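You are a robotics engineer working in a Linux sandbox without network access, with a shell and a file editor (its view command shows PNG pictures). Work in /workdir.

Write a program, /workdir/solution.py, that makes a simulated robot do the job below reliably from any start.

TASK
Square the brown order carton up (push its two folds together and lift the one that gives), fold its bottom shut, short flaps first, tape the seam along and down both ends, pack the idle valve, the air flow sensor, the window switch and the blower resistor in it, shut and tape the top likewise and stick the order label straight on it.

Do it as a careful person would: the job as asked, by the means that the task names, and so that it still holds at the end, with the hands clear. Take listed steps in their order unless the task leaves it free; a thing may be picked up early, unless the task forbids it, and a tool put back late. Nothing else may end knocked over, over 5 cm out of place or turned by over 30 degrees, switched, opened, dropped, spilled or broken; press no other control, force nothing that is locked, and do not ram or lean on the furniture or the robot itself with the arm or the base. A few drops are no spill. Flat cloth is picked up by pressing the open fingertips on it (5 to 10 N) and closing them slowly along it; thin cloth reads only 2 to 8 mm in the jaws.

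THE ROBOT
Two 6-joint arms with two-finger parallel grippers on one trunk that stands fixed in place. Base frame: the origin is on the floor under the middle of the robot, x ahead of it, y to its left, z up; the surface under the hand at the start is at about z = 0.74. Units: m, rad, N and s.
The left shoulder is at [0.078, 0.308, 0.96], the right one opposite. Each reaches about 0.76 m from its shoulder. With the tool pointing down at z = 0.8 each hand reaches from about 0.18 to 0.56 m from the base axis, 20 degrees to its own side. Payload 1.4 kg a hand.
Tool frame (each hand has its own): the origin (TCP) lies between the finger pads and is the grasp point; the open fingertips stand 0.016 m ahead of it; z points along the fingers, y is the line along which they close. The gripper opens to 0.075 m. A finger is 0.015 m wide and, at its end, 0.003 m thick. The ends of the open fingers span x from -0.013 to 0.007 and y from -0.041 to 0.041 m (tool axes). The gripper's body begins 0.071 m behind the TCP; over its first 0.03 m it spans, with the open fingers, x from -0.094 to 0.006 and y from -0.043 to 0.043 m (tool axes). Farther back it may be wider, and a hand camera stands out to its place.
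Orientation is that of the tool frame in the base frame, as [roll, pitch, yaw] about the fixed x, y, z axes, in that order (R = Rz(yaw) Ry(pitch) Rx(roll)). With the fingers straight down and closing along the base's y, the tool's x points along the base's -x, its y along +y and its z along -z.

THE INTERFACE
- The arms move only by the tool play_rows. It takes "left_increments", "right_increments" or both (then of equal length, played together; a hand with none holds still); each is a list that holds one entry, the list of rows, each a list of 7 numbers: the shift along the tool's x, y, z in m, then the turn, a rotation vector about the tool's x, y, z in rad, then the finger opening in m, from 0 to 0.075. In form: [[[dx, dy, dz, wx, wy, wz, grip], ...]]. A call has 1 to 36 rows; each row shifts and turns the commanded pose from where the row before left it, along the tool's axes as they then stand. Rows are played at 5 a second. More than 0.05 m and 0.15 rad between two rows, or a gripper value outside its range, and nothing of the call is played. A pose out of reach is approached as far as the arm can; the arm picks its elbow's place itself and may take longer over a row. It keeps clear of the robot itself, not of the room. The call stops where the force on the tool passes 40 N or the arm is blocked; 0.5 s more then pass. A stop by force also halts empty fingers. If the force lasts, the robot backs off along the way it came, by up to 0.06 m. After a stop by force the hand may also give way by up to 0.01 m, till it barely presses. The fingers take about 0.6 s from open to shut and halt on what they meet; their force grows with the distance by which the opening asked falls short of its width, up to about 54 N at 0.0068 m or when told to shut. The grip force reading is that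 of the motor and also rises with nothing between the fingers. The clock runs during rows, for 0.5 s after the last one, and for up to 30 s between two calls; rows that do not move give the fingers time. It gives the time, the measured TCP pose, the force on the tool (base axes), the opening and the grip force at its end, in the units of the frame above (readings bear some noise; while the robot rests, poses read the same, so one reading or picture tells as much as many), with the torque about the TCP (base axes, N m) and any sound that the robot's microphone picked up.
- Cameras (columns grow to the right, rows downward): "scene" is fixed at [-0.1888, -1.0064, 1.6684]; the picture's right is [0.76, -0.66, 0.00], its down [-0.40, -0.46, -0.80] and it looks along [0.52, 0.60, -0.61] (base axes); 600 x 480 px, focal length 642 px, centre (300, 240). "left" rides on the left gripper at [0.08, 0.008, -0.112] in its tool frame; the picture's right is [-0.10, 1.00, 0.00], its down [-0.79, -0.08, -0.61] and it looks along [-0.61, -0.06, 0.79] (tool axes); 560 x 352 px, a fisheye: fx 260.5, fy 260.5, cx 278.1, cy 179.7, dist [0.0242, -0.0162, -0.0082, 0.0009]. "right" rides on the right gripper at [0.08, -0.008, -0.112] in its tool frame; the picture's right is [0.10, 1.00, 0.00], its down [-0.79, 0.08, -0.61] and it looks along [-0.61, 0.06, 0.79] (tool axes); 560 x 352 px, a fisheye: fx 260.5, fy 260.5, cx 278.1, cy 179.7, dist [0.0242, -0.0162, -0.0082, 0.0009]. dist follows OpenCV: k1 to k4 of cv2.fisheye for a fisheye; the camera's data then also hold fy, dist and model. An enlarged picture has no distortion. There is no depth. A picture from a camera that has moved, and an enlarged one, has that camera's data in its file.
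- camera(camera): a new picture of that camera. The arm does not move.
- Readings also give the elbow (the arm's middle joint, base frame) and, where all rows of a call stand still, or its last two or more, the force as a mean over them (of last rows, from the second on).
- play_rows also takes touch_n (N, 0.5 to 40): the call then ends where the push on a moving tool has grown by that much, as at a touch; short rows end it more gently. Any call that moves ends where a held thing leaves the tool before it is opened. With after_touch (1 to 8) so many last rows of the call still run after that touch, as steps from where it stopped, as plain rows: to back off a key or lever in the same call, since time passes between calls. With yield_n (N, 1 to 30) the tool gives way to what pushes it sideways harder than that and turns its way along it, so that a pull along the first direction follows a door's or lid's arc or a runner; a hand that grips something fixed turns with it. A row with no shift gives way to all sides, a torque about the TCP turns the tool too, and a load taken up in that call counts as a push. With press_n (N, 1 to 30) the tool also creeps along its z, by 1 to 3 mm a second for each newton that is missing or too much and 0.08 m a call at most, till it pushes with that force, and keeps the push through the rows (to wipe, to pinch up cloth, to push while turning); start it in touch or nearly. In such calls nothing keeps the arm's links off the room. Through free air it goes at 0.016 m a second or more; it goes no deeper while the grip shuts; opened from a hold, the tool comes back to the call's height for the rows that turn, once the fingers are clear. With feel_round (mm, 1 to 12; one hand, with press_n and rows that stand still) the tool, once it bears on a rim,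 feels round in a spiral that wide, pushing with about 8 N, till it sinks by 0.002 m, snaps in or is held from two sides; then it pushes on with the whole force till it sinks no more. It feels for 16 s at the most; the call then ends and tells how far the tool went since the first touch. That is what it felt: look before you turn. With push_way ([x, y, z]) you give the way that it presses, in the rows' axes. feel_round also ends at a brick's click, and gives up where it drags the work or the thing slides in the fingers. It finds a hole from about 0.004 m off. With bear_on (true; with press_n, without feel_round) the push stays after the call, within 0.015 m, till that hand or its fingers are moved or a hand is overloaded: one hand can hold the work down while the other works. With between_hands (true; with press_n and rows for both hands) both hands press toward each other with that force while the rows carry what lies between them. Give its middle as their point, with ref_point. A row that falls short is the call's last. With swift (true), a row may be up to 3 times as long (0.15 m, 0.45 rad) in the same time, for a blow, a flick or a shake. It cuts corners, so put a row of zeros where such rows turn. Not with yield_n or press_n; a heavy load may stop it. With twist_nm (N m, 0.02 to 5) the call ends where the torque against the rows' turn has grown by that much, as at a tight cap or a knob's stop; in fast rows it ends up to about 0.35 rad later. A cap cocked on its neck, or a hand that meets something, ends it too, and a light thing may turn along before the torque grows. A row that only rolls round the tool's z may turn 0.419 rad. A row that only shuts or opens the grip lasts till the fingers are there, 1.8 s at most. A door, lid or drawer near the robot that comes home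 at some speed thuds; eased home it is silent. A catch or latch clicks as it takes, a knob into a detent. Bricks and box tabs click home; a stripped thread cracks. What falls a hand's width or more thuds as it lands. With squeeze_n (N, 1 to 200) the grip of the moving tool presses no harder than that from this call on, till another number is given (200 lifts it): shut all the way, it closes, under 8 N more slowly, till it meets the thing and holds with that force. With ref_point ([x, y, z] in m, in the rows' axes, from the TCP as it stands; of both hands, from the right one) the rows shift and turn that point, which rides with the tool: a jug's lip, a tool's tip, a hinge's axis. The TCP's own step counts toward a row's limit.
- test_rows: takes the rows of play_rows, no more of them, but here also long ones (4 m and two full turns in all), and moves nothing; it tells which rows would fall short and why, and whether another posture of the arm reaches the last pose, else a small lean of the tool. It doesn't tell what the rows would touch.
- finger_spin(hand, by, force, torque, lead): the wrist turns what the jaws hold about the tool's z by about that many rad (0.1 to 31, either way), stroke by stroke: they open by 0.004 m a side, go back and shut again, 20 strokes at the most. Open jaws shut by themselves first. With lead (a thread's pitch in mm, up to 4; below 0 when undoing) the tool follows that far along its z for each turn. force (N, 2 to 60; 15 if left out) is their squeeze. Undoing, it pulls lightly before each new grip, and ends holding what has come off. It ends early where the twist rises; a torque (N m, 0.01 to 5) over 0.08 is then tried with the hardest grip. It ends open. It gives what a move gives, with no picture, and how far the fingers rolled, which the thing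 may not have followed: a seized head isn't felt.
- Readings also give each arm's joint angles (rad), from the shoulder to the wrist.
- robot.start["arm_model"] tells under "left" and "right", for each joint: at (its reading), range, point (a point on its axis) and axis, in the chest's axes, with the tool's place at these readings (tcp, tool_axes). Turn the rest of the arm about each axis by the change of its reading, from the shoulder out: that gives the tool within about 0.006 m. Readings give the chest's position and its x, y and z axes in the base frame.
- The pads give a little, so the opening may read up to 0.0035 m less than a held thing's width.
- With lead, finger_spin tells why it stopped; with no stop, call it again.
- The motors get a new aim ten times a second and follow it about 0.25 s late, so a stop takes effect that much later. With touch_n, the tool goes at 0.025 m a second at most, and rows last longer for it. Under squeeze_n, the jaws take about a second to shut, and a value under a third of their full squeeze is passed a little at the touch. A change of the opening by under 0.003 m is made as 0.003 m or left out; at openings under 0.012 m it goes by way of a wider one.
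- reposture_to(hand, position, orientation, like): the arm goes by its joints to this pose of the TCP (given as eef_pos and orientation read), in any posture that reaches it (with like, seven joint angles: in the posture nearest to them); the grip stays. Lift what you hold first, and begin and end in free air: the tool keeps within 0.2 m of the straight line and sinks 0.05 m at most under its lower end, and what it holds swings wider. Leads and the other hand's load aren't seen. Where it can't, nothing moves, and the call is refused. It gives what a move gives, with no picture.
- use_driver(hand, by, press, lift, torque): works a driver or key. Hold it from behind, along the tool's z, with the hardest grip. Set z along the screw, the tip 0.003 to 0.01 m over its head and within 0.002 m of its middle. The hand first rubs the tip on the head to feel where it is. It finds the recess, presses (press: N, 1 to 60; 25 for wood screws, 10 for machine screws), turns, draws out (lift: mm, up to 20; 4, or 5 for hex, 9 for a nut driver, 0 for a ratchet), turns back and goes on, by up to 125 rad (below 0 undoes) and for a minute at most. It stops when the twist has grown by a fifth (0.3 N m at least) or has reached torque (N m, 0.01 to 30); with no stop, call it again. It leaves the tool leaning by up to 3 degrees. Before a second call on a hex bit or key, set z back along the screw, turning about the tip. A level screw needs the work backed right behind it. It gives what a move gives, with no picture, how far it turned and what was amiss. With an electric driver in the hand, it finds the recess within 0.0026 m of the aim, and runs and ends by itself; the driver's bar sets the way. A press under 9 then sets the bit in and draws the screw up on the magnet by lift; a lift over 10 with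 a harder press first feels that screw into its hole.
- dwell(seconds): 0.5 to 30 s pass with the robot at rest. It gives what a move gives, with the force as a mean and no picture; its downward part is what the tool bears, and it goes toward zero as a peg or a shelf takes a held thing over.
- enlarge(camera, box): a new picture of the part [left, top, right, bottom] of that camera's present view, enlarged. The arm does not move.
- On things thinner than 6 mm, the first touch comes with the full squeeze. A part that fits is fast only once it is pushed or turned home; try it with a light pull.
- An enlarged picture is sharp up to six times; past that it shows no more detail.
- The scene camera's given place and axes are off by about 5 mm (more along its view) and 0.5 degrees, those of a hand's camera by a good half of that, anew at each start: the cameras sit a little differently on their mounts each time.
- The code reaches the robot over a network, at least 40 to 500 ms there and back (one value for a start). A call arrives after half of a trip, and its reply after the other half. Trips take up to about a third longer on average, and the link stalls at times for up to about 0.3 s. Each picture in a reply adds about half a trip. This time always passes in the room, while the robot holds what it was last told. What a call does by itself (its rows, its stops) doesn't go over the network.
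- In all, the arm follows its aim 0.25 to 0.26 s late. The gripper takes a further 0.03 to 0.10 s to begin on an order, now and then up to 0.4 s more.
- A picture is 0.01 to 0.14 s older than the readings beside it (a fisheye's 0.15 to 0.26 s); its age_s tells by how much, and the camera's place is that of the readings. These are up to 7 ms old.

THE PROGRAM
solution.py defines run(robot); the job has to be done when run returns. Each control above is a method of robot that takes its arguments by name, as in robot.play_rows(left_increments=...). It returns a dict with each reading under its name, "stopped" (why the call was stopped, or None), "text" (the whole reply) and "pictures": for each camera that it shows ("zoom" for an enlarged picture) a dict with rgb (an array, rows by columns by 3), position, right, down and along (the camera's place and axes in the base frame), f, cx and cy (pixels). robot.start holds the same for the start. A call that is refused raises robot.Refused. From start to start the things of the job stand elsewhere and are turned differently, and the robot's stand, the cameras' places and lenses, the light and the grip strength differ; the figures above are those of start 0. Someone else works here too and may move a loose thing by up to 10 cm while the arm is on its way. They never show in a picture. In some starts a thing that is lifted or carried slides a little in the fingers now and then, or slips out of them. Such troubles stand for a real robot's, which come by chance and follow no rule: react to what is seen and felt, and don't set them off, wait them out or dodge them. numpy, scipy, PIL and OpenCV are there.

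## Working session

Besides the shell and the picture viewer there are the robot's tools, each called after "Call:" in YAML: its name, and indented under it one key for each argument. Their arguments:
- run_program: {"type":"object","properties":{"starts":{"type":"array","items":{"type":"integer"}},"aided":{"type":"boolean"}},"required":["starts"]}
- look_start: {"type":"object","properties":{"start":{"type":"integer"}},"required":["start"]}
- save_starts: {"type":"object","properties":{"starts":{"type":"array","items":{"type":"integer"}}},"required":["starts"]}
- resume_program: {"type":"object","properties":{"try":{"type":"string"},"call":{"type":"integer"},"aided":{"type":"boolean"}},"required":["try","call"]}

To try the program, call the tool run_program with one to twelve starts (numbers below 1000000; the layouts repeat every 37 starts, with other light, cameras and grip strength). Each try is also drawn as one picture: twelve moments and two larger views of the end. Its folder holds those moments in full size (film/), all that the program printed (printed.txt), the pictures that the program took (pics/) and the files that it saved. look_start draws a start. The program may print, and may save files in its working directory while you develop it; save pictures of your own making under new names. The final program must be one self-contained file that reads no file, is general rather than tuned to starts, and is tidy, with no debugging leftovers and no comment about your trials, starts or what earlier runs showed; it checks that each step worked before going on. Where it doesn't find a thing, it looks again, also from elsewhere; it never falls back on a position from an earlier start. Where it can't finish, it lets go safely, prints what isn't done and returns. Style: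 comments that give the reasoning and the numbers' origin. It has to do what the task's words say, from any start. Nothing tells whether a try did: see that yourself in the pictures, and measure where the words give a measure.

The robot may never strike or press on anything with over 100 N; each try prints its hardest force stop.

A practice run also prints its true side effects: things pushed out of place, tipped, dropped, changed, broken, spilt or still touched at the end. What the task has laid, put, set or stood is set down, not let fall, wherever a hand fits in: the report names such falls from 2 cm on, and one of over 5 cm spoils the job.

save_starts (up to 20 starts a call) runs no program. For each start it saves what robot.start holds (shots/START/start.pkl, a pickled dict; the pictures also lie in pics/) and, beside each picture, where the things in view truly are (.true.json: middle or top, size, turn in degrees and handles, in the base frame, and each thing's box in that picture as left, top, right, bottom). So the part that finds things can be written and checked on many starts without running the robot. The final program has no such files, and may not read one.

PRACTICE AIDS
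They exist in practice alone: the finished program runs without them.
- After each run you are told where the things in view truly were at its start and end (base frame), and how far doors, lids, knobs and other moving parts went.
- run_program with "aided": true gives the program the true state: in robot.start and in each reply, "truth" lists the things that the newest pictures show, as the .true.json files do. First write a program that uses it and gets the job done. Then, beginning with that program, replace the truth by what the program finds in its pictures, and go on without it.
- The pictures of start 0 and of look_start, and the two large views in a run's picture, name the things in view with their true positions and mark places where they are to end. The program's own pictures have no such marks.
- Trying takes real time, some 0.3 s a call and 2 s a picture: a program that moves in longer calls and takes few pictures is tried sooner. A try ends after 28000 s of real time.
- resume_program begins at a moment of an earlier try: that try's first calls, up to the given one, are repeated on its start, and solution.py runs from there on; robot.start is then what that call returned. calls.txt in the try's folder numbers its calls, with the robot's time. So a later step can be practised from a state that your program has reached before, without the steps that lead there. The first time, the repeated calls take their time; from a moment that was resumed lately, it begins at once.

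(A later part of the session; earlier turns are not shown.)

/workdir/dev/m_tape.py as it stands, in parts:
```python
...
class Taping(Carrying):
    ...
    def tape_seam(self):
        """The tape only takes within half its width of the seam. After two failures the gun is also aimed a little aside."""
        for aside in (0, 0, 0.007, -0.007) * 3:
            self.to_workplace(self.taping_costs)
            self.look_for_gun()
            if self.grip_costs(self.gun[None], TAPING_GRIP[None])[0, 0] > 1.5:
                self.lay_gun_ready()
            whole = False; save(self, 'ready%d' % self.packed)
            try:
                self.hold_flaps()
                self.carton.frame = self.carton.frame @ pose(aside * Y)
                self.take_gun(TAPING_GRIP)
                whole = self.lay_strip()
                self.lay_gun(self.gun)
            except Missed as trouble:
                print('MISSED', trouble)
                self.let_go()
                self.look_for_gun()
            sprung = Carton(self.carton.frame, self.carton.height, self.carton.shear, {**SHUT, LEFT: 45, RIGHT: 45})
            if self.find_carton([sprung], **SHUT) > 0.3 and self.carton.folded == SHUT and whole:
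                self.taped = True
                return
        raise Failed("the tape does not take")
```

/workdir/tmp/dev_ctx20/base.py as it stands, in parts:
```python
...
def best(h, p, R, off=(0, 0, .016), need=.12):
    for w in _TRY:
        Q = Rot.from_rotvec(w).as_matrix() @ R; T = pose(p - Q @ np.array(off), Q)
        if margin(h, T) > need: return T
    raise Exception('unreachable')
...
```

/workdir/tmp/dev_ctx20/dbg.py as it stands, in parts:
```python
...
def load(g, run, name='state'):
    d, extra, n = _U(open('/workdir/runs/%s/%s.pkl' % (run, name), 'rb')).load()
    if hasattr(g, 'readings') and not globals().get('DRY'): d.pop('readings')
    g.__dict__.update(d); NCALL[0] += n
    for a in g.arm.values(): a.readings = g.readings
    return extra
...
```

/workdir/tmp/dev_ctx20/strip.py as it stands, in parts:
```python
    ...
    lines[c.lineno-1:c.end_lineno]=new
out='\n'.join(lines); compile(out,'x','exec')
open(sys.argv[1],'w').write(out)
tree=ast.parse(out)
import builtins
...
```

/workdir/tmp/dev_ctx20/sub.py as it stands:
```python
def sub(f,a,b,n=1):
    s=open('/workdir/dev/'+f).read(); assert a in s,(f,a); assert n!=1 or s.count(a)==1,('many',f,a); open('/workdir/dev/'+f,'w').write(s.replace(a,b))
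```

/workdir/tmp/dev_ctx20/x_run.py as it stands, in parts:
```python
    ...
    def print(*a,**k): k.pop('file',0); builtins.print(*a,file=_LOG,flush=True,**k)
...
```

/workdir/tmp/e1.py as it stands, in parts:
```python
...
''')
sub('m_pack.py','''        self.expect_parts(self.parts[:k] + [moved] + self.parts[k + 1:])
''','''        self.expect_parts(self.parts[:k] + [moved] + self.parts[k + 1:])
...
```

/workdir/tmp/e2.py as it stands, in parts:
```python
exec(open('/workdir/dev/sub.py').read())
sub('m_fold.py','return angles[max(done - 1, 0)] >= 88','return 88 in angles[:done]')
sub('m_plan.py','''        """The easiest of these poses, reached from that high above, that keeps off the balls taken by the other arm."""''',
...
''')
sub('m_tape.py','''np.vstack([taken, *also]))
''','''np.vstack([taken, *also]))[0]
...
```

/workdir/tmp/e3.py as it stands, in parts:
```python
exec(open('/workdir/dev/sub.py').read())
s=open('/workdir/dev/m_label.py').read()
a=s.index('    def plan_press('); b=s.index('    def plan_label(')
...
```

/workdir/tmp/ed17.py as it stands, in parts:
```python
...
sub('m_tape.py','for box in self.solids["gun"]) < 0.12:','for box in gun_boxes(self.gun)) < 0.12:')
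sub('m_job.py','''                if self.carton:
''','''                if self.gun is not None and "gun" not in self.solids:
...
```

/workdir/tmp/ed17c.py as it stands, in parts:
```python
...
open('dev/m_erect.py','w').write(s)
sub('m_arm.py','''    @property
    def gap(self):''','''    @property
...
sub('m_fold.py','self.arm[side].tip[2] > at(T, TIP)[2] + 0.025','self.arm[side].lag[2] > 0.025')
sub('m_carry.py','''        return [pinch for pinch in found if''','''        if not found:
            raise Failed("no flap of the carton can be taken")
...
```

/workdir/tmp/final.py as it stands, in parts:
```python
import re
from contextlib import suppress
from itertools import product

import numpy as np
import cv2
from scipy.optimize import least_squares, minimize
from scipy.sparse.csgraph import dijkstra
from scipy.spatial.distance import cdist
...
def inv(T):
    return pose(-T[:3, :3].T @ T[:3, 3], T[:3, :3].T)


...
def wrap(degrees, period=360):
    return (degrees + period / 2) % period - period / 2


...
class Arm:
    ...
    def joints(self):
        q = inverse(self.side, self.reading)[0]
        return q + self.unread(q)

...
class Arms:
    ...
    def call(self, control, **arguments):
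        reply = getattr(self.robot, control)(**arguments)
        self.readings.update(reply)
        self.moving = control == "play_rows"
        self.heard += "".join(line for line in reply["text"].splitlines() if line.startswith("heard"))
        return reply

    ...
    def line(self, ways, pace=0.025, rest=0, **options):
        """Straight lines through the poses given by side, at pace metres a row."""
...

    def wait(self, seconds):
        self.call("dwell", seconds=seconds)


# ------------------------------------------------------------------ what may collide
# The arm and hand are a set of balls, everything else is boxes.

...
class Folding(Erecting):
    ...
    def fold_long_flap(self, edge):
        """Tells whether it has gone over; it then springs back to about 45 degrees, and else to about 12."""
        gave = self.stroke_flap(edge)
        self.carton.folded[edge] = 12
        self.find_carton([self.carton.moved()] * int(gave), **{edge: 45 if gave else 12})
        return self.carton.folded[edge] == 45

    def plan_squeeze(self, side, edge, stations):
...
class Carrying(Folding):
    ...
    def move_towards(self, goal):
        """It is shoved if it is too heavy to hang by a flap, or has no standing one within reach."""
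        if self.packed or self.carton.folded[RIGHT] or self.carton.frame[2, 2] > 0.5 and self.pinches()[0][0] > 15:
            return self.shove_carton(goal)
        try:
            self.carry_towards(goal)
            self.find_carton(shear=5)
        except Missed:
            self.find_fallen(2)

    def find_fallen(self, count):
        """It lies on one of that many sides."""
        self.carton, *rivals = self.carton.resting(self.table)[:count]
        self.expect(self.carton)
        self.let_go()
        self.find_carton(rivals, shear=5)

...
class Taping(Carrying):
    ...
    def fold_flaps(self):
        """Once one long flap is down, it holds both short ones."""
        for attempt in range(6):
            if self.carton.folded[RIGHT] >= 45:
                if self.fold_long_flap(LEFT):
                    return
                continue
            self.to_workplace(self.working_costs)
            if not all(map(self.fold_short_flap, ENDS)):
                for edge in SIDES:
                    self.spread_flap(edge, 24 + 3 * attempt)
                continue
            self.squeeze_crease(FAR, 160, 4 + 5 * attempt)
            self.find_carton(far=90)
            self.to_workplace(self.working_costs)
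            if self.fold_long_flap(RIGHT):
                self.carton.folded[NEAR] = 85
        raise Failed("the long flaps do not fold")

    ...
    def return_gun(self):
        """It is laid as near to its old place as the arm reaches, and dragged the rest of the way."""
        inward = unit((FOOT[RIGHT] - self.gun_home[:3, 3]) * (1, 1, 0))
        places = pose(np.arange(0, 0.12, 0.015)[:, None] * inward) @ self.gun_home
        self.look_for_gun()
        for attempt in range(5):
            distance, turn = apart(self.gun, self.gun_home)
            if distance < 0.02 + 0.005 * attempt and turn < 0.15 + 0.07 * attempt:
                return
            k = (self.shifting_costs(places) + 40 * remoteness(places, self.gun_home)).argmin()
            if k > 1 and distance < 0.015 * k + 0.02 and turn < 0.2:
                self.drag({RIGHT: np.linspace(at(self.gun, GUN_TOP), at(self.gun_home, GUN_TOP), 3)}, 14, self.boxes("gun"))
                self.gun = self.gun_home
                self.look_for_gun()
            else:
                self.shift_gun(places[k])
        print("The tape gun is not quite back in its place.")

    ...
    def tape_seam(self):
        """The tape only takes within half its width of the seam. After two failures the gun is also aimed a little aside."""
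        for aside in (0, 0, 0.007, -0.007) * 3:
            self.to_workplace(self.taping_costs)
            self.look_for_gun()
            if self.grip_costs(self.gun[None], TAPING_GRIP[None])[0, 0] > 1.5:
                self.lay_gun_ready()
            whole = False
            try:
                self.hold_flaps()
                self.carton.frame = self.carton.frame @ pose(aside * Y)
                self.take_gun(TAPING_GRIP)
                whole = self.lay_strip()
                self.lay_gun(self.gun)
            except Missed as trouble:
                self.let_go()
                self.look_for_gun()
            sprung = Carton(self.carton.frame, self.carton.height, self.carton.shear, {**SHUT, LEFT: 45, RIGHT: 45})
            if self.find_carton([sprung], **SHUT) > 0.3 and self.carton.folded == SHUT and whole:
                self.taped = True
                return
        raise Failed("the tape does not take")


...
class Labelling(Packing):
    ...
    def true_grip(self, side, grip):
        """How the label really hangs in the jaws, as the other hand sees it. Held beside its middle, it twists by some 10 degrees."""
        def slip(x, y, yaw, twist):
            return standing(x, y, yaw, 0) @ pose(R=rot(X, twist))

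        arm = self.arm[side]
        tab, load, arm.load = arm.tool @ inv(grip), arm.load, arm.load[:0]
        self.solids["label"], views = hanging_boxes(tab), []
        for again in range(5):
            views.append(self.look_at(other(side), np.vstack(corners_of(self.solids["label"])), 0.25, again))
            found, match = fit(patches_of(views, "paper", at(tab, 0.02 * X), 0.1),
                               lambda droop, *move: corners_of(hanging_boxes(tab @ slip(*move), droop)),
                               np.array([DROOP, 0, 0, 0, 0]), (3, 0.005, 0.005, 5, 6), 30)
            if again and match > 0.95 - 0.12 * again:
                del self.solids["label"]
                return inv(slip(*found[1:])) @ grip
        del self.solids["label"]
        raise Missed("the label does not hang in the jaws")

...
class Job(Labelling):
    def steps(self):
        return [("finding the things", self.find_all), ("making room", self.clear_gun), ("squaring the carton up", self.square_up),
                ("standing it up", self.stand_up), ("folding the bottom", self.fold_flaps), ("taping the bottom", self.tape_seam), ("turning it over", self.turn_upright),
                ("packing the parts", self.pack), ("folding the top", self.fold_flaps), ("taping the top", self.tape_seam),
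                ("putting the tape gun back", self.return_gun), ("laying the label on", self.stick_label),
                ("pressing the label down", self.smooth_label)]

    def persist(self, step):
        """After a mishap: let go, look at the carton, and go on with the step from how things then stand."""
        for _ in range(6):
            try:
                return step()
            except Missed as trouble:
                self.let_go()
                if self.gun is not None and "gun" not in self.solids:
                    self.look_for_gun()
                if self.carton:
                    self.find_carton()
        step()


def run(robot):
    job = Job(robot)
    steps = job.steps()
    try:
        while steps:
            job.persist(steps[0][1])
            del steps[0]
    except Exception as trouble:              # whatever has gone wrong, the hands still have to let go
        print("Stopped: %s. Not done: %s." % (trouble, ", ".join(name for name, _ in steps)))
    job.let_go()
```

```bash
cd /workdir && cat dev/m_erect.py; cat dev/m_carton.py dev/m_things.py | head -120
```

```text
# ------------------------------------------------------------------ squaring the carton up

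# The hinges of the lower and of the raised fold, in the flat carton's frame. It gapes by 2 degrees, which gives a push
# only 3.5 mm of leverage, and each millimetre that a fingertip bears beside a hinge takes half a millimetre of that away.
FOLDS = np.array([[-LONG / 2, 0, 0.003], [LONG / 2 + SHORT, 0, 0.0105]])
FLAT = np.array([(LONG + SHORT) / 2, WALL / 2 + FLAP, 0.012])      # half its length, half its width, and its height
FLAT_TOP = pose((SHORT / 2, 0, FLAT[2]))


def prodding(flat, fold, higher=0.0):
    """Tool poses with one finger on the table and a corner of the other on a fold, and how unlike the best one each is."""
    inward = -np.sign(fold[0])
    tilt, aside, twist, turned = grid(range(20, 51, 5), range(-55, 56, 5), range(-40, 41, 10), (1, -1)).T
    pointing = inward * np.tan(np.radians(tilt))[:, None] * X + np.tan(np.radians(aside))[:, None] * Y - Z
    R = frame_zy(pointing, turned[:, None] * arm_plane(np.radians(twist))[0])
    corners = RIDGE_START @ np.swapaxes(R, 1, 2)
    corners = np.take_along_axis(corners, np.argsort(-inward * corners[..., :1], 1), 1)
    behind = np.concatenate([corners[:, 1:] - corners[:, :1], RIDGE_WAY @ np.swapaxes(R, 1, 2)], 1)
    sharp = np.degrees(np.arctan2(-inward * behind[..., 0], np.abs(behind[..., 2]))).min(1)
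    parting = inward * turned[:, None] * R[:, :, 1]
    opening = (fold[2] + higher + np.minimum(behind[:, :3, 2].min(1), 0)) / np.maximum(parting[:, 2], 0.01)
    liking = (np.maximum(12 - sharp, 0) / 12) ** 2 + (aside / 100) ** 2 + (twist / 80) ** 2 + (np.minimum(opening, 0) / 0.002) ** 2
    good = (liking < 1.5) & (parting[:, 2] > 0.25)
    tips = corners[:, 0] + parting * opening[:, None] / 2
    return (flat @ pose(fold + higher * Z - tips, R))[good], liking[good]


def fold_arc(flat, angle, radius=SHORT):
    """How the fold that gives has moved when the carton has opened by that angle."""
    return pose(flat[:3, :3] @ (rot(Y, -angle) @ (radius * X) - SHORT * X))


def opened(flat, angle):
    """The carton that lay flat in that frame, opened by that angle."""
    middle = rot(Y, -angle) @ (SHORT / 2 * X) + (0, -WALL / 2, CARD / 2)
    return Carton(flat @ pose(middle, rot(X, 90)), WALL + FLAP, angle - 90)


class Erecting(Shoving):

    gape = 0                                  # degrees by which the carton is open

    def plan_opening(self, flat, higher=0.0):
        """The hand that lifts, its pose on the raised fold, the other's pose on the lower fold, and the cost."""
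        along = flat[:3, 0]
        lifter, boxes = RIGHT if along[1] < 0.3 else LEFT, self.boxes("carton")
        options, liking = prodding(flat, FOLDS[0])
        stop, first = self.easiest(other(lifter), options, [pose(-0.008 * along), pose(0.03 * Z - 0.01 * along)], boxes, liking,
                                   touching=4, opening=0, alone=True)
        options, liking = prodding(flat, FOLDS[1], higher)
        lift, second = self.easiest(lifter, options, [fold_arc(flat, angle) for angle in (90, 45, 136)] + [pose(0.01 * along)], boxes, liking,
                                    touching=4, opening=0.015, alone=True)
        # It cannot rise under the arms' beam. Leaning over, its wall hangs 44 degrees above the table beyond the lower fold.
        wall = at(flat @ pose(FOLDS[0], rot(Y, -136)), grid(np.linspace(0.04, SHORT, 6), np.linspace(-1, 1, 7) * FLAT[1], [0]))
        rising = Box(flat @ FLAT_TOP @ pose(0.06 * Z), -FLAT, FLAT).points()
        room = min(TRUNK[0].distance(rising).min() - 0.015, *(box.distance(wall).min() for box in boxes))
        return lifter, lift, stop, max(first, second) + over(0.015 - room, 0.01)

    def look_for_flat(self):
        points, views = at(self.flat @ FLAT_TOP, Box.SIGNS * FLAT * 1.2), []
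        for side in SIDES:
            self.park(side)
        for again in range(3):
            views += [self.look_at(side, points, 0.42, again) for side in SIDES]
            with suppress(Failed):
                return self.find_flat(views)
        raise Failed("the flat carton is not in sight")

    def clear_flat(self):
        """Drag the flat carton to where both hands get at its folds."""
        card, hands = Box(pose(), -FLAT, FLAT * (1, 1, 0)), Box(pose(), (-FLAT[0] - 0.04, -0.03, 0), (FLAT[0] + 0.04, 0.02, 0))
        for attempt in range(8):
            top = self.flat @ FLAT_TOP
            yaw = heading(top[:3, 0])
            places = all_standing(np.arange(0.36, 0.55, 0.025), np.arange(-0.45, 0, 0.025), np.clip(yaw, (-100, -115), (-80, -70)), top[2, 3])
            places = places[self.room_round(places, card, 0.07) > 0.012]
            costs = over(0.05 - self.room_round(places, hands, 1), 0.04) + 10 * remoteness(places, top)
            goal = self.better_place(top, places[np.argsort(costs)[:50:2]], lambda place: self.plan_opening(place @ inv(FLAT_TOP))[3], 1.3 + 0.2 * attempt)
            if goal is None:
                return
            # 40 degrees at a time keep the two hands side by side.
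            frames = np.array([between(top, goal, t) for t in np.linspace(0, 0.7 / max(apart(top, goal)[1], 0.7), 5)])
            spots = np.array([(-0.04, 0.1, -0.002), (-0.04, -0.1, -0.002)]) @ frames[2, :3, :3]
            self.drag(dict(zip(SIDES, at_each(frames, spots).swapaxes(0, 1))), 6, self.boxes("carton"))
            self.flat = frames[-1] @ inv(FLAT_TOP)
            self.solids["carton"] = flat_boxes(self.flat)
            self.look_for_flat()
            print('  flat now', (self.flat @ FLAT_TOP)[:2, 3].round(3), round(heading(self.flat[:3, 0])))

    def look_for_sprung(self):
        """A carton that has got away from the fingertips stays part open. Gives by how many degrees."""
        def model(x, y, yaw, angle):
            return opened(self.flat @ standing(x, y, yaw, 0), angle).boxes()

        found, views = np.array([-0.02, 0, 0, 35]), []
        self.solids["carton"] = model(*found) + model(0, 0, 0, 90)
        for again in range(3):
            views += [self.look_at(side, np.vstack(corners_of(self.solids["carton"])), 0.42, again) for side in SIDES]
            for spread in ((0.04, 0.02, 8, 25), (0.008, 0.008, 2, 5)):
                found, match = fit(patches_of(views, "card", at(self.flat, 0.05 * (X + Z)), 0.3), lambda *place: corners_of(model(*place)), found, spread)
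            print('  sprung', found, match, truth_line())
            if again and match > 0.9:
                self.flat, self.solids["carton"] = self.flat @ standing(*found[:3], 0), model(*found)
                return found[3]
        raise Failed("the carton does not lie as it should")

    def square_up(self):
        """The hands' height is known to a millimetre or two, so a fold that does not give is tried lower and higher."""
        for higher in (0, -0.0015, 0.0015, -0.0007, 0.0007, -0.003, 0.003, 0):
            if not self.gape:
                self.clear_flat()
            try:
                if self.gape < 80:
                    self.open_carton(higher)
                self.expect(opened(self.flat, 90))
                return self.find_carton(shear=6)
            except Failed as trouble:
                print("MISSED", trouble)
                self.let_go()
            self.carton = None
            if self.gape:
                self.gape = self.look_for_sprung()
            else:
                self.look_for_flat()
        raise Failed("the carton does not open")

    def open_carton(self, higher):
        """One fingertip stands behind the lower fold. The other pushes the raised fold towards it and lifts it."""
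        along = self.flat[:3, 0]
        flat = pose(-0.005 * along) @ self.flat            # where it will lie once it is pushed up to the first fingertip
        lifter, lift, stop, cost = self.plan_opening(flat, higher)
        stopper = other(lifter)
        note(self, lifter, [lift], [cost]); note(self, stopper, [stop], [cost])

        def push(angle, force):
            """Gives how much farther apart the fingertips stay than the folds would be."""
            inward = flat[:3, :3] @ rot(Y, -0.45 * angle) @ -X
            self.line({lifter: fold_arc(flat, angle) @ lift, stopper: stop}, pace=0.004 if angle < 20 else 0.01, rest=3 * (angle < 10),
                      push={lifter: force * inward, stopper: 0.65 * force * along - 0.2 * force * Z})
            trace(self, stopper, angle, 1); trace(self, lifter, angle)
            return (self.arm[lifter].lag - self.arm[stopper].lag) @ along

        def give_up():
            """The fingertips ease off before they part, or they would flick the carton away."""
            self.line({lifter: pose(0.004 * Z) @ lift, stopper: stop}, pace=0.008, push={lifter: -3 * along, stopper: -Z})
            self.line({lifter: [pose(0.012 * along + z * Z) @ lift for z in (0.004, 0.04)], stopper: [stop, pose(0.04 * Z) @ stop]},
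                      pace=0.008, push=dict.fromkeys(SIDES, 0 * Z))
            raise Missed("a fingertip has slipped off its fold")

        self.go_both({lifter: pose(0.014 * along + 0.03 * Z) @ lift, stopper: pose(0.03 * Z) @ stop})
        self.set_grip(lifter, 2 * (at(lift, RIDGE_START)[:, 2].min() - self.table) / abs(lift[2, 1]), 1)
        self.settle(*SIDES)
        # A touch tells where the table lies for each hand; the joints give unseen by 0.003 under it.
        self.line({stopper: stop, lifter: pose(0.014 * along) @ lift}, pace=0.006, rest=2, push=dict.fromkeys(SIDES, -3 * Z))
        trace(self, stopper, 'touch', 1); trace(self, lifter, 'touch')
        lift, stop = pose(min(self.arm[lifter].lag[2] + 0.003, 0) * Z) @ lift, pose(self.arm[stopper].lag[2] * Z) @ stop
        for z, force in ((0.008, 0), (0, 1)):
            self.line({stopper: pose(z * Z) @ stop, lifter: pose(0.014 * along + z * Z) @ lift}, pace=0.003, push=dict.fromkeys(SIDES, -force * Z))
        if self.gape:
            start = fold_arc(flat, self.gape - 1) @ lift
            self.line({lifter: pose(0.02 * along) @ start}, pace=0.012, push={lifter: 0 * Z})
            self.settle(lifter, within=0.001)
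            self.line({lifter: start}, pace=0.004)
            push(self.gape - 1, 4)
        else:
            self.line({lifter: lift}, pace=0.004)
            print('gap', self.arm[lifter].grip, self.arm[lifter].gap); trace(self, lifter, 'in', 1)
            # The fold gives from about 10 N on. The arms bend by some 6 mm; more, and a fingertip has slipped off.
            if push(0, 7) < -0.016:
                give_up()
            for angle, force in ((0, 11), (6, 13), (7, 20), (16, 15)):
                push(angle, force)
            # If the carton has risen flat instead, its folds are now 0.024 farther apart.
            if not -0.026 < push(40, 7) < 0.003:
                give_up()
            self.gape = 40
        self.flat = flat
        for angle in np.linspace(self.gape, 80, 4)[1:]:
            push(angle, 6)
        self.lean_over(lifter, lift, 136, 25)

    def lean_over(self, side, groove, until, seconds):
        """The corners spring back by some 45 degrees, so the carton is held leaning that far past square.
        The fingertip bears down on it, or it would slide away instead."""
        def on_top(angle):
            return pose(0.003 * Z - 0.01 * along) @ fold_arc(self.flat, angle) @ groove

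        along = self.flat[:3, 0]
        self.line({side: on_top(92)}, pace=0.004, push={side: -8 * Z - 2 * along})
        trace(self, side, 92)
        if self.arm[side].lag[2] < -0.0135:
            raise Missed("the carton has got away")
        self.line({other(side): pose(0.03 * Z - 0.015 * along) @ self.arm[other(side)].aim}, pace=0.01, push={other(side): 0 * Z})
        self.solids["carton"] = [Box(self.flat, (-0.13, -0.14, 0), (0.15, 0.14, 0.18))]
        self.make_room(side)
        trace(self, side, 'alone')
        self.line({side: [on_top(angle) for angle in np.linspace(100, until, 5)]}, pace=0.01, push={side: -3 * Z})
        self.wait(seconds)
        trace(self, side, until)
        self.line({side: [on_top(angle) for angle in np.linspace(until, 105, 4)] + [pose(0.035 * Z) @ on_top(95)]}, pace=0.012, push={side: 0 * Z})

# ------------------------------------------------------------------ the carton
# Sizes between the creases, as measured on the carton; its weight in N as read while it hangs in the jaws.

LONG, SHORT, WALL, FLAP, CARD, CARTON_WEIGHT = 0.24, 0.17, 0.101, 0.085, 0.004, 1.1
NEAR, FAR = ENDS = ("near", "far")
INWARD = {NEAR: 0, RIGHT: 90, FAR: 180, LEFT: 270}
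SHUT = dict.fromkeys(INWARD, 90)


class Carton:
    """The opened carton. Its frame lies amid the creases of the end in work, x along the seam, z out of that end.
    Its height runs from there to the other end, with that end's flaps while they are open."""

    def __init__(self, frame, height, shear=0.0, folded=None):
        self.frame, self.height, self.shear = frame, height, shear
        self.folded = dict(folded or dict.fromkeys(INWARD, 0.0))

    @property
    def middle(self):
        return at(self.frame, -WALL / 2 * Z)

    def moved(self, x=0.0, y=0.0, yaw=0.0, shear=0.0):
        move = standing(x, y, yaw, 0)
        return Carton(pose(self.middle) @ move @ pose(-self.middle) @ self.frame, self.height, self.shear + shear, self.folded)

    def crease(self, edge):
        """A frame on a flap's crease, x inward. The short flaps are creased one thickness lower."""
        R, shear = rot(Z, INWARD[edge]), rot(Z, self.shear)
        if edge in ENDS:
            return self.frame @ pose(R @ (-LONG / 2, 0, -CARD), shear @ R)
        return self.frame @ pose(shear @ R @ (-SHORT / 2, 0, 0), R)

    def flap(self, edge, angle=None):
        """That frame turned with the flap, which runs along its z."""
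        return self.crease(edge) @ pose(R=rot(Y, self.folded[edge] if angle is None else angle))

    def boxes(self, **angles):
        boxes = []
        for edge in INWARD:
            crease, half = self.crease(edge), np.array([CARD, SHORT if edge in ENDS else LONG, 0]) / 2
            depth = self.height - 2 * CARD * (edge in ENDS)
            flap = crease @ pose(R=rot(Y, angles.get(edge, self.folded[edge])))
            boxes += [Box(crease, -half - depth * Z, half), Box(flap, -half, half + FLAP * Z)]
        return boxes

    def corners(self):
        return np.vstack(corners_of(self.boxes()))

    def tape(self, eye, ends):
        """The corners of the tape, which is 0.048 wide, along the seam or down the ends, unless that point sees it edge on or from behind."""
        pieces = [(self.frame @ pose(CARD / 2 * Z), LONG / 2)]
        if ends:
            pieces = [(self.frame @ pose((way * (LONG + CARD) / 2, 0, -0.02), rot(Y, 90 * way)), 0.02) for way in (1, -1)]
        return [Box(frame, (-half, -0.02, 0), (half, 0.02, 0)).corners() for frame, half in pieces if unit(at(inv(frame), eye))[2] > 0.25]

    def resting(self, table):
        """The four ways in which it may come to rest round its long axis, the nearest first."""
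        points, axis = at(inv(self.frame), self.corners()), self.frame[:3, 0] * (1, 1, 0)
        middle = (points.min(0) + points.max(0)) / 2
        frames = [held_at(at(self.frame, middle), frame_zx(rot(axis, turn) @ Z, axis), middle) for turn in (0, 90, 180, 270)]
        return [Carton(pose((table - at(frame, points)[:, 2].min()) * Z) @ frame, self.height, self.shear, self.folded)
                for frame in sorted(frames, key=lambda frame: apart(frame, self.frame)[1])]

# ------------------------------------------------------------------ the other things
# Sizes as measured on them. The tape gun's frame lies amid it as it lies on its side:
# x towards the nose, z up. It rolls towards its -y.

GUN_HALF, GUN_WEIGHT = 0.029, 4.2
GUN_BALANCE, GUN_TOP = np.array([0.01, 0, 0]), np.array([0.015, 0.003, GUN_HALF])
ROLLER, ROLLER_RADIUS = np.array([0.141, -0.05, 0.003]), 0.0125
ROLL, ROLL_RADIUS, HANDLE_Y = np.array([0.036, 0.0085, 0]), 0.054, -0.0175
HUB = ROLL + GUN_HALF * Z
GROOVE = np.array([HUB + 0.037 * rot(Z, angle) @ X for angle in range(95, 266, 5)])      # the half of it towards the handle
GUN_BALLS = np.array([[*(ROLLER + z * Z), ROLLER_RADIUS] for z in (0.013, -0.013)] + [[0.1, -0.025, 0, 0.025], [*ROLL, 0.058]]
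                     + [[x, HANDLE_Y, 0, 0.018] for x in (-0.04, -0.075, -0.11, -0.14)])
GUN_SHAPE = [np.array([ROLL + ROLL_RADIUS * rot(Z, angle) @ X + z * Z for angle in range(0, 360, 20) for z in (-0.027, 0.027)]),
             Box(pose(), (-0.1535, HANDLE_Y - 0.011, -0.018), (-0.023, HANDLE_Y + 0.011, 0.014)).corners()]
LABEL, FEEDER_HEIGHT = np.array([0.114, 0.076, 0]), 0.075
PART = np.array([0.074, 0.044, 0.031])        # the four parts are within 0.006 of this


def part_box(place, size=PART + 0.006):
    """A part's frame lies on the table under its middle."""
    return Box(place, np.multiply(size, (-0.5, -0.5, 0)), np.multiply(size, (0.5, 0.5, 1)))


def gun_boxes(gun):
    return [Box(gun, (-0.02, -0.05, -GUN_HALF), (0.092, 0.063, GUN_HALF)), Box(gun, (0.09, -0.063, -GUN_HALF), (0.154, -0.01, GUN_HALF)),
            Box(gun, (-0.154, -0.03, -0.018), (-0.02, -0.005, 0.016))]


def feeder_boxes(label):
    """The label's x runs from its free end into the feeder."""
    return [Box(label, (-0.033, -0.06, -FEEDER_HEIGHT), (0.085, 0.06, 0))]


def sheet_boxes(foot):
    """The instruction sheet, leaning back along x from the middle of its foot, and the stand behind it."""
    return [Box(foot @ pose(R=rot(Y, 30)), (0, -0.215, 0), (0.06, 0.215, 0.315)), Box(foot, (0.08, -0.215, 0), (0.26, 0.215, 0.12))]


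def flat_boxes(flat):
    """The flat carton's layers. Its frame lies on the table under the lower long wall, x towards the fold that gives."""
    half, gap = WALL / 2 + FLAP, CARD / 2
    return [Box(flat, (gap - LONG / 2, -half, 0), (LONG / 2, half, CARD)),
            Box(flat @ pose(-LONG / 2 * X, rot(Y, -2)), (gap, CARD - half, 0.003), (SHORT + gap, half - CARD, 0.007)),
            Box(flat, (SHORT - LONG / 2 + gap, -half, 0.005), (SHORT + LONG / 2 - gap, half, 0.013))]
```

```bash
cd /workdir && cat > tmp/e4.py <<'EOF'
exec(open('/workdir/dev/sub.py').read())
sub('m_kin.py','''import re
from contextlib''','''"""Squares up, folds, tapes, packs and labels an order carton with two soft arms.

The hand cameras first survey the table, which also calibrates the joints. The things are found by fitting their
shapes to the pictures. Each pose is the easiest of many that would do, and each step is checked by sight, touch
or sound and repeated if need be. The classes build on each other in the order of the job; Job lists its steps.
Lengths are in metres, forces in newtons, and angles in degrees unless they are those of joints.
"""

import re
from contextlib''')
sub('m_kin.py','''import numpy as np
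import cv2
from scipy.optimize import least_squares, minimize
''','''import cv2
import numpy as np
''')
sub('m_arm.py','''    def wait(self, seconds):
        self.call("dwell", seconds=seconds)
''','''    def wait(self, seconds):
        self.call("dwell", seconds=seconds)

    def report(self, news):
        print("%5.0f s: %s" % (self.readings["clock"], news))
''')
sub('m_erect.py','''print("MISSED", trouble)''','''self.report(trouble); print('MISSED', trouble)''')
for f in ('m_tape.py','m_pack.py','m_job.py'):
    sub(f,"print('MISSED', trouble)","self.report(trouble); print('MISSED', trouble)")
sub('m_job.py','''            del steps[0]
''','''            job.report("done " + steps.pop(0)[0])
''')
s=open('/workdir/dev/m_job.py').read()
a=s.index('        return [("finding'); b=s.index('    def persist')
open('/workdir/dev/m_job.py','w').write(s[:a]+'''        return [("finding the things", self.find_all),
                ("making room", self.clear_gun),
                ("squaring the carton up", self.square_up),
                ("standing it up", self.stand_up),
                ("folding the bottom", self.fold_flaps),
                ("taping the bottom", self.tape_seam),
                ("turning it over", self.turn_upright),
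                ("packing the parts", self.pack),
                ("folding the top", self.fold_flaps),
                ("taping the top", self.tape_seam),
                ("putting the tape gun back", self.return_gun),
                ("laying the label on", self.stick_label),
                ("pressing the label down", self.smooth_label)]

'''+s[b:])
sub('m_label.py','''        tab, load, arm.load = arm.tool @ inv(grip), arm.load, arm.load[:0]
''','''        tab, arm.load = arm.tool @ inv(grip), arm.load[:0]
''')
sub('m_tape.py','''            if not all(map(self.fold_short_flap, ENDS)):
''','''            if not all(map(self.fold_short_flap, ENDS)):
                self.report("a short flap is stuck")
''')
sub('m_fold.py','''        return self.carton.folded[edge] == 45
''','''        if self.carton.folded[edge] != 45:
            self.report("the %s long flap is stuck" % edge)
        return self.carton.folded[edge] == 45
''')
sub('m_carry.py','''        except Missed:
            self.find_fallen(2)
''','''        except Missed as trouble:
            self.report(trouble)
            self.find_fallen(2)
''')
sub('m_tape.py','''                self.taped = True
                return
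''','''                self.taped = True
                return
            self.report("the seam is not taped yet")
''')
sub('m_tape.py','''        print("The tape gun is not quite back in its place.")''','''        self.report("the tape gun is not quite back in its place")''')
EOF
python3 tmp/e4.py; grep -n "least_squares\|minimize" dev/dbg.py dev/x_fold.py dev/dry.py dev/stubs.py | head -3
cat > dev/wrap.py <<'EOF'
"""Wraps long lines without changing the syntax tree."""
import ast,io,re,tokenize,textwrap
W=120
def tokens(src): return [t for t in tokenize.generate_tokens(io.StringIO(src).readline)]
def wrap_code(src):
    hopeless=set()
    for _ in range(600):
        lines=src.split('\n'); toks=tokens(src)
        todo=[i for i,l in enumerate(lines,1) if len(l)>W and l not in hopeless]
        if not todo: break
        n=todo[0]; line=lines[n-1]; indent=len(line)-len(line.lstrip())
        own=[t for t in toks if t.start[0]<=n<=t.end[0] and t.type not in (tokenize.NL,tokenize.NEWLINE,tokenize.INDENT,tokenize.DEDENT)]
        if own[0].type==tokenize.COMMENT:
            a=b=n-1
            def com(k): return lines[k].startswith(' '*indent+'# ') and '-----' not in lines[k]
            while com(a-1): a-=1
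            while com(b+1): b+=1
            text=' '.join(l.strip()[2:] for l in lines[a:b+1])
            lines[a:b+1]=textwrap.wrap(text,W-4,initial_indent=' '*indent+'# ',subsequent_indent=' '*indent+'# ',break_on_hyphens=False)
            src='\n'.join(lines); continue
        if len(own)==1 and own[0].string.startswith('"""'):
            t=own[0]; pad=' '*t.start[1]
            lines[t.start[0]-1:t.end[0]]=textwrap.wrap(' '.join(t.string.split()),W-4,initial_indent=pad,subsequent_indent=pad,break_on_hyphens=False)
            src='\n'.join(lines); continue
        stack=[]; cands=[]; first=None
        for k,t in enumerate(toks):
            if t.start[0]>n: break
            if t.start[0]==n and t in own:
                if first is None: first=len(stack)
                elif t.type!=tokenize.COMMENT and t.start[1]<=W+1:
                    prev=toks[k-1]
                    kind={'for':0,'if':1,'else':2,'or':1.5,'and':2,'+':2.5,'-':3,'&':2.5,'@':5,'*':5,'<':4,'>':4}.get(t.string) if prev.end[1]<t.start[1] and toks[k+1].start[1]>t.end[1] else None
                    if prev.string==',' and stack and not stack[-1][1]: kind=1
                    if kind is not None: cands.append((len(stack),kind,t.start[1],stack[-1][0] if stack else None))
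            if t.type==tokenize.OP and t.string in '([{': stack.append([t.end[1],False])
            elif t.type==tokenize.OP and t.string in ')]}': stack.pop()
            elif stack and t.string in ('lambda','for'): stack[-1][1]=True
            elif stack and t.string in (':','in'): stack[-1][1]=False
        if own[-1].type==tokenize.COMMENT and first==0:
            text=own[-1].string[2:]
            code=line[:own[-1].start[1]].rstrip()
            if len(code)+4+len(text)<=W: lines[n-1]=code+'  # '+text
            else: lines[n-1:n]=[' '*indent+'# '+text[0].upper()+text[1:]+'.',code]
            src='\n'.join(lines); continue
        m=re.match(r'\s*(return |[\w.,\[\] <]+ [+*]?= |if |elif )',line); best=None
        for depth,kind,col,opening in cands:
            bare=opening is None
            if bare:
                if not m or stack or first or col<m.end()+10: continue
                opening=m.end()+1+4*(m[1]=='if ')
            rest=opening+len(line)-col+bare
            if col-opening<8: continue
            score=3*max(depth,0.8)+kind+(8+0.2*(rest-W))*(rest>W)+0.03*abs(col-rest)*0.5+0.01*(W-col)
            if best is None or score<best[0]: best=(score,col,opening,bare)
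        if best is None: hopeless.add(line); continue
        _,col,opening,bare=best; head,tail=line[:col].rstrip(),line[col:]
        if bare:
            head=head[:m.end()]+'('+head[m.end():]; tail=tail[:-1]+'):' if tail.endswith(':') else tail+')'
        lines[n-1:n]=[head,' '*opening+tail]
        # lines that were aligned with a bracket in the moved tail move with it
        if stack and stack[-1][0]>col:
            k=n+1
            while len(lines[k])-len(lines[k].lstrip())>col: lines[k]=lines[k][col-opening:]; k+=1
        src='\n'.join(lines)
    return src
def skeleton(src):
    tree=ast.parse(src)
    for n in ast.walk(tree):
        if isinstance(n,ast.Expr) and isinstance(n.value,ast.Constant): n.value.value=' '.join(n.value.value.split())
    return ast.dump(tree)
def wrapped(src):
    out=wrap_code(src); assert skeleton(out)==skeleton(src); return out
EOF
python3 - <<'EOF'
s=open('/workdir/dev/strip.py').read()
s=s.replace("out='\\n'.join(lines); compile(out,'x','exec')\n","""for f in ast.walk(ast.parse('\\n'.join(lines))):
    if isinstance(f,ast.FunctionDef):
        uses=[n for n in ast.walk(f) if isinstance(n,ast.Name) and n.id=='cost']
        if not any(isinstance(n.ctx,ast.Load) for n in uses):
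            for n in uses: l=lines[n.lineno-1]; lines[n.lineno-1]=l[:n.col_offset]+'_'+l[n.end_col_offset:]
sys.path.insert(0,'/workdir/dev'); from wrap import wrapped
out=wrapped('\\n'.join(lines)); lines=out.split('\\n'); compile(out,'x','exec')
""")
open('/workdir/dev/strip.py','w').write(s)
EOF
cp tmp/final.py tmp/final_old.py; time python3 dev/strip.py tmp/final.py; awk 'length>120 {print NR": "length": "$0}' tmp/final.py; diff tmp/final_old.py tmp/final.py | grep "^>" | cut -c3- | sed -n 8,175p
```

```text
undefined set()
never used set() set()
2825 lines; longest 120 ; over 140: 0 ; over 120: 0

import numpy as np
                if not self.call("reposture_to", hand=arm.side, position=arm.sent[:3, 3].tolist(),
                                 orientation=turn.tolist(),
        """paths: joint angles by side, one per row. push: the force to exert at the end. grip: the opening, or
        several from start to end."""
                pieces = int(1 + np.max([np.divide(apart(arm.sent, T), (0.048, 0.145))
                                         for arm, (T, _) in zip(arms, steps[done])]))
                rows.append([arm.row_to(between(arm.sent, T, 1 / pieces), opening)
                             for arm, (T, opening) in zip(arms, steps[done])])
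            reply = self.call("play_rows",
                              **{side + "_increments": [list(own)] for side, own in zip(paths, zip(*rows))}, **options)
            # A flap has touched both open fingers in passing.
            if brushed and not any(arm.held for arm in self.arm.values()):
                at(self.arm[side].tool, self.arm[side].push_at) - at(self.arm[side].aim, self.arm[side].push_at))
                   > within]
    def report(self, news):
        print("%5.0f s: %s" % (self.readings["clock"], news))

        return [box for name, boxes in self.solids.items()
                for box in boxes if name not in without and box not in without]
        """One pose from each step's options, so that the whole way is easy, clear and smooth. Gives its worst cost
        too."""
        """The easiest of these poses, reached from that high above, that keeps off the balls taken by the other
        arm, and its cost."""
        clouds = [np.vstack([backed[room > 0.03][:count], np.clip(more, LOW + 0.1, HIGH - 0.1)])
                  for count, more in ((150, loose), (12, raised))]
        """Through free air to a pose. The jaws shut only half way there, or they could catch again what they have
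        let go."""
            sure = np.minimum((self.warmth - np.interp(self.light, (0.15, 0.4), (0.53, 0.46))) / 0.1,
                              np.maximum(1.2 - self.warmth, 0) / 0.1)
            sure = np.minimum((self.warmth - 0.53) / 0.1,
                              np.where(self.off_table, (self.warmth - 0.93) / 0.15, 1).clip(0))
        if stuff == "part":  # none of the four is brown, but for the yellow numbers on them
        return cv2.remap(np.float32(image), np.float32(self.project(points)),
                         None, cv2.INTER_LINEAR, borderValue=beyond)
    spread = np.r_[np.tile([0.02, 0.008, 0.008, 0.06, 0.04, 0.06] + [0.002, 0.002, 0.006] + [0.005] * 3, 2),
                   [0.001] * 6 * count]
        costs = (2 * np.abs(travel - 0.2 * (again > 0)) - 3 * self.share_seen(side, tools, points, past)
                 + 1.5 * unit(way)[:, 2]
        return Carton(pose(self.middle) @ move @ pose(-self.middle) @ self.frame,
                      self.height, self.shear + shear, self.folded)
        """The corners of the tape, which is 0.048 wide, along the seam or down the ends, unless that point sees it
        edge on or from behind."""
            pieces = [(self.frame @ pose((way * (LONG + CARD) / 2, 0, -0.02), rot(Y, 90 * way)), 0.02)
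                      for way in (1, -1)]
        return [Box(frame, (-half, -0.02, 0), (half, 0.02, 0)).corners()
                for frame, half in pieces if unit(at(inv(frame), eye))[2] > 0.25]
        frames = [held_at(at(self.frame, middle), frame_zx(rot(axis, turn) @ Z, axis), middle)
                  for turn in (0, 90, 180, 270)]
GROOVE = np.array([HUB + 0.037 * rot(Z, angle) @ X for angle in range(95, 266, 5)])  # the half of it towards the handle
GUN_BALLS = np.array([[*(ROLLER + z * Z), ROLLER_RADIUS] for z in (0.013, -0.013)]
                     + [[0.1, -0.025, 0, 0.025], [*ROLL, 0.058]]
GUN_SHAPE = [np.array([ROLL + ROLL_RADIUS * rot(Z, angle) @ X + z * Z
                       for angle in range(0, 360, 20) for z in (-0.027, 0.027)]),
    return [Box(gun, (-0.02, -0.05, -GUN_HALF), (0.092, 0.063, GUN_HALF)),
            Box(gun, (0.09, -0.063, -GUN_HALF), (0.154, -0.01, GUN_HALF)),
    return [Box(foot @ pose(R=rot(Y, 30)), (0, -0.215, 0), (0.06, 0.215, 0.315)),
            Box(foot, (0.08, -0.215, 0), (0.26, 0.215, 0.12))]
    """The flat carton's layers. Its frame lies on the table under the lower long wall, x towards the fold that
    gives."""
        shares = {side: self.share_seen(side, arm.aim[None], points)[0]
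                  for side, arm in self.arm.items() if not arm.push.any()}
        """For a carton just turned over: 1 if its opening is as unevenly lit as an inside (by 0.3 and more), -1 if
        as evenly as a wall."""
        """Put right where the carton stands and, till its flaps hold it, how far it is out of square. Rivals are
        other ways it may be. Gives how well its tape is seen, from -1 to 1."""
                view.hide_boxes(self.boxes("carton", "sheet", "trunk"),
                                nearer=length(self.carton.middle - view.frame[:3, 3]) + 0.08)
            strips = [Patch(view, "tape", self.carton.middle, 0.25)
                      for view in views if min(self.carton.folded.values()) == 90]
            scores = np.array([area * (1 + 0.06 * self.gapes(views, carton))
                               + tape(carton, False).sum() + 2 * tape(carton, True).sum()
            # A few hundred pixels of brown floor are no carton, and one that seems to have its opening up has to
            # show it.
            sure = area > 2500 and abs(carton.shear) < 30 and (again > 1 or carton.frame[2, 2] > -0.5
                                                               or self.gapes(views, carton) > 0)
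        blue = [cells for cells in blobs(fused(views, "thing", self.table) < -0.6, 0.03)
                if len(cells) * CELL ** 2 > 0.02]
        cells = likest(blobs((fused(views, "card", self.table + 0.01) > 0.3) & self.on_table, 0.1),
                       (0.41, 0.27), "flat carton")
        slots = grid(np.arange(-0.045, -0.025, 0.001), (-0.11, -0.09, -0.07, 0.07, 0.09, 0.11),
                     [0.012]).reshape(-1, 6, 3)
        contrast = np.array([[np.ptp(view.sample(np.where(view.hidden, np.nan, view.light),
                                                 at(standing(*guess), slots * (way, 1, 1)), np.nan), 0)
                       lambda *place: corners_of(flat_boxes(standing(*place) @ pose(-SHORT / 2 * X))),
                       guess, (0.006, 0.006, 1.5, level))
                       lambda *place: corners_of(sheet_boxes(foot @ standing(*place, 0))[:1]),
                       np.zeros(3), (0.01, 0.02, 2))
        roll = GROUND[self.on_table][cv2.blur(fused(views, "red", height + GUN_HALF), (15, 15))[self.on_table].argmax(),
                                     :2]
                           lambda *place: [at(standing(*place, height), solid) for solid in GUN_SHAPE],
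                           guess, (0.012, 0.012, 6))
        guess = rectangle(likest(blobs((fused(views, "paper", height) > 0) & self.on_table, 0.04),
                                 LABEL[:2], "label"))[0]
                       lambda *place: [Box(standing(*place, height), -LABEL / 2, LABEL / 2).corners()],
                       guess, (0.004, 0.004, 3))
        known = self.boxes("trunk", "parts") + TRUNK[:1] + ([hull(self.carton.height).placed(self.carton.frame)]
                                                            if self.carton else [])
            if (0.0006 < len(cells) * CELL ** 2 < 0.009 and (sides > (0.04, 0.016)).all()
                    and min(length(cells[0] - FOOT[side][:2]) for side in SIDES) < 0.85):
                shares = cv2.kmeans(np.float32(cells), 1 + int(sides[0] > 0.105),
                                    None, (cv2.TERM_CRITERIA_MAX_ITER, 20, 0), 3,
                    found.append(self.fit_part(views, standing(*own.mean(0),
                                                               heading(np.linalg.eigh(np.cov(own.T))[1][:, 1]),
                                                               self.table)))
        self.expect_parts([part for part, match, area in sorted(found, key=lambda fitted: -fitted[2])
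                           if match > 0.15 and area > pixels][:count])
            views.append(self.look_at(SIDES[again % 3 == 2], points, 0.4, again,
                                      self.boxes("trunk", "parts", "sheet", "gun")))
    return (length(frames[..., :2, 3] - goal[:2, 3])
            + 0.15 * np.arccos(np.abs(frames[..., :3, 0] @ goal[:3, 0]).clip(0, 1)))
        carton.frame = self.shove(carton.frame, hull(carton.height, 0).placed(carton.frame),
                                  GYRATION, goal, self.solids["carton"])
        under = np.concatenate([tips, tips
                                + ridges * ((lowest + depth - tips[..., 2]) / ridges[..., 2]).clip(0)[..., None]], 1)
        return self.easiest(side, options, [pose(-0.018 * inward), pose(0.03 * Z - 0.018 * inward), *moves],
                            boxes, over(10 - rise(R, -inward), 45),
        """One push with a fingertip on a side of a box, towards the goal and with a second push in mind. frame lies
        at the thing's balance; own are its boxes among the solids. Gives the frame that should result."""
        costs = (0.25 * first + np.minimum(first, second)
                 + over(wanted - self.room_round(frame @ steps, shape, 0.05, boxes), 0.08))
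        # By a low thing it slides on the table.
        self.line({side: off}, pace=0.008, push={side: -Z * (thing.half[2] < 0.02)})
        liking = [1 + R[:, 2, 2] + slippery(R, Z) + over(-inverse(side, before)[1], 0.05)
                  for before in steps[:1] + steps[:-1]]
        """Fingertips bear on a thing's top and take it along their tracks. The table holds back with some 0.4 of
        the pressure."""
            ways[side], _ = self.plan_drag(side, track, boxes, ways.get(other(side), ()))
        self.line(ways, pace=0.006, rest=2,
                  push={side: press * (0.4 * unit(track[-1] - track[0]) - Z) for side, track in tracks.items()})
        self.line({side: pose(0.04 * Z) @ way[-1] for side, way in ways.items()},
                  pace=0.008, push=dict.fromkeys(ways, 0 * Z))
        """Drag a thing by one spot to a place nearby where it is much easier to take, if there is one. Gives its
        frame."""
# The hinges of the lower and of the raised fold, in the flat carton's frame. It gapes by 2 degrees, which gives a
# push only 3.5 mm of leverage, and each millimetre that a fingertip bears beside a hinge takes half a millimetre of
# that away.
    """Tool poses with one finger on the table and a corner of the other on a fold, and how unlike the best one each
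    is."""
    liking = ((np.maximum(12 - sharp, 0) / 12) ** 2 + (aside / 100) ** 2
              + (twist / 80) ** 2 + (np.minimum(opening, 0) / 0.002) ** 2)
        stop, first = self.easiest(other(lifter), options, [pose(-0.008 * along), pose(0.03 * Z - 0.01 * along)],
                                   boxes, liking,
        lift, second = self.easiest(lifter, options, [fold_arc(flat, angle) for angle in (90, 45, 136)]
                                    + [pose(0.01 * along)], boxes, liking,
        # It cannot rise under the arms' beam. Leaning over, its wall hangs 44 degrees above the table beyond the
        # lower fold.
        wall = at(flat @ pose(FOLDS[0], rot(Y, -136)),
                  grid(np.linspace(0.04, SHORT, 6), np.linspace(-1, 1, 7) * FLAT[1], [0]))
        card, hands = Box(pose(), -FLAT, FLAT * (1, 1, 0)), Box(pose(), (-FLAT[0] - 0.04, -0.03, 0),
                                                                (FLAT[0] + 0.04, 0.02, 0))
            places = all_standing(np.arange(0.36, 0.55, 0.025), np.arange(-0.45, 0, 0.025),
                                  np.clip(yaw, (-100, -115), (-80, -70)), top[2, 3])
            goal = self.better_place(top, places[np.argsort(costs)[:50:2]],
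                                     lambda place: self.plan_opening(place @ inv(FLAT_TOP))[3], 1.3 + 0.2 * attempt)
                found, match = fit(patches_of(views, "card", at(self.flat, 0.05 * (X + Z)), 0.3),
                                   lambda *place: corners_of(model(*place)), found, spread)
                self.report(trouble)
        flat = pose(-0.005 * along) @ self.flat  # where it will lie once it is pushed up to the first fingertip
        lifter, lift, stop, _ = self.plan_opening(flat, higher)
            self.line({lifter: fold_arc(flat, angle) @ lift, stopper: stop},
                      pace=0.004 if angle < 20 else 0.01, rest=3 * (angle < 10),
            self.line({lifter: pose(0.004 * Z) @ lift, stopper: stop},
                      pace=0.008, push={lifter: -3 * along, stopper: -Z})
            self.line({lifter: [pose(0.012 * along + z * Z) @ lift for z in (0.004, 0.04)],
                       stopper: [stop, pose(0.04 * Z) @ stop]},
        self.line({stopper: stop, lifter: pose(0.014 * along) @ lift},
real	0m8.460s
user	0m8.358s
sys	0m0.036s
```

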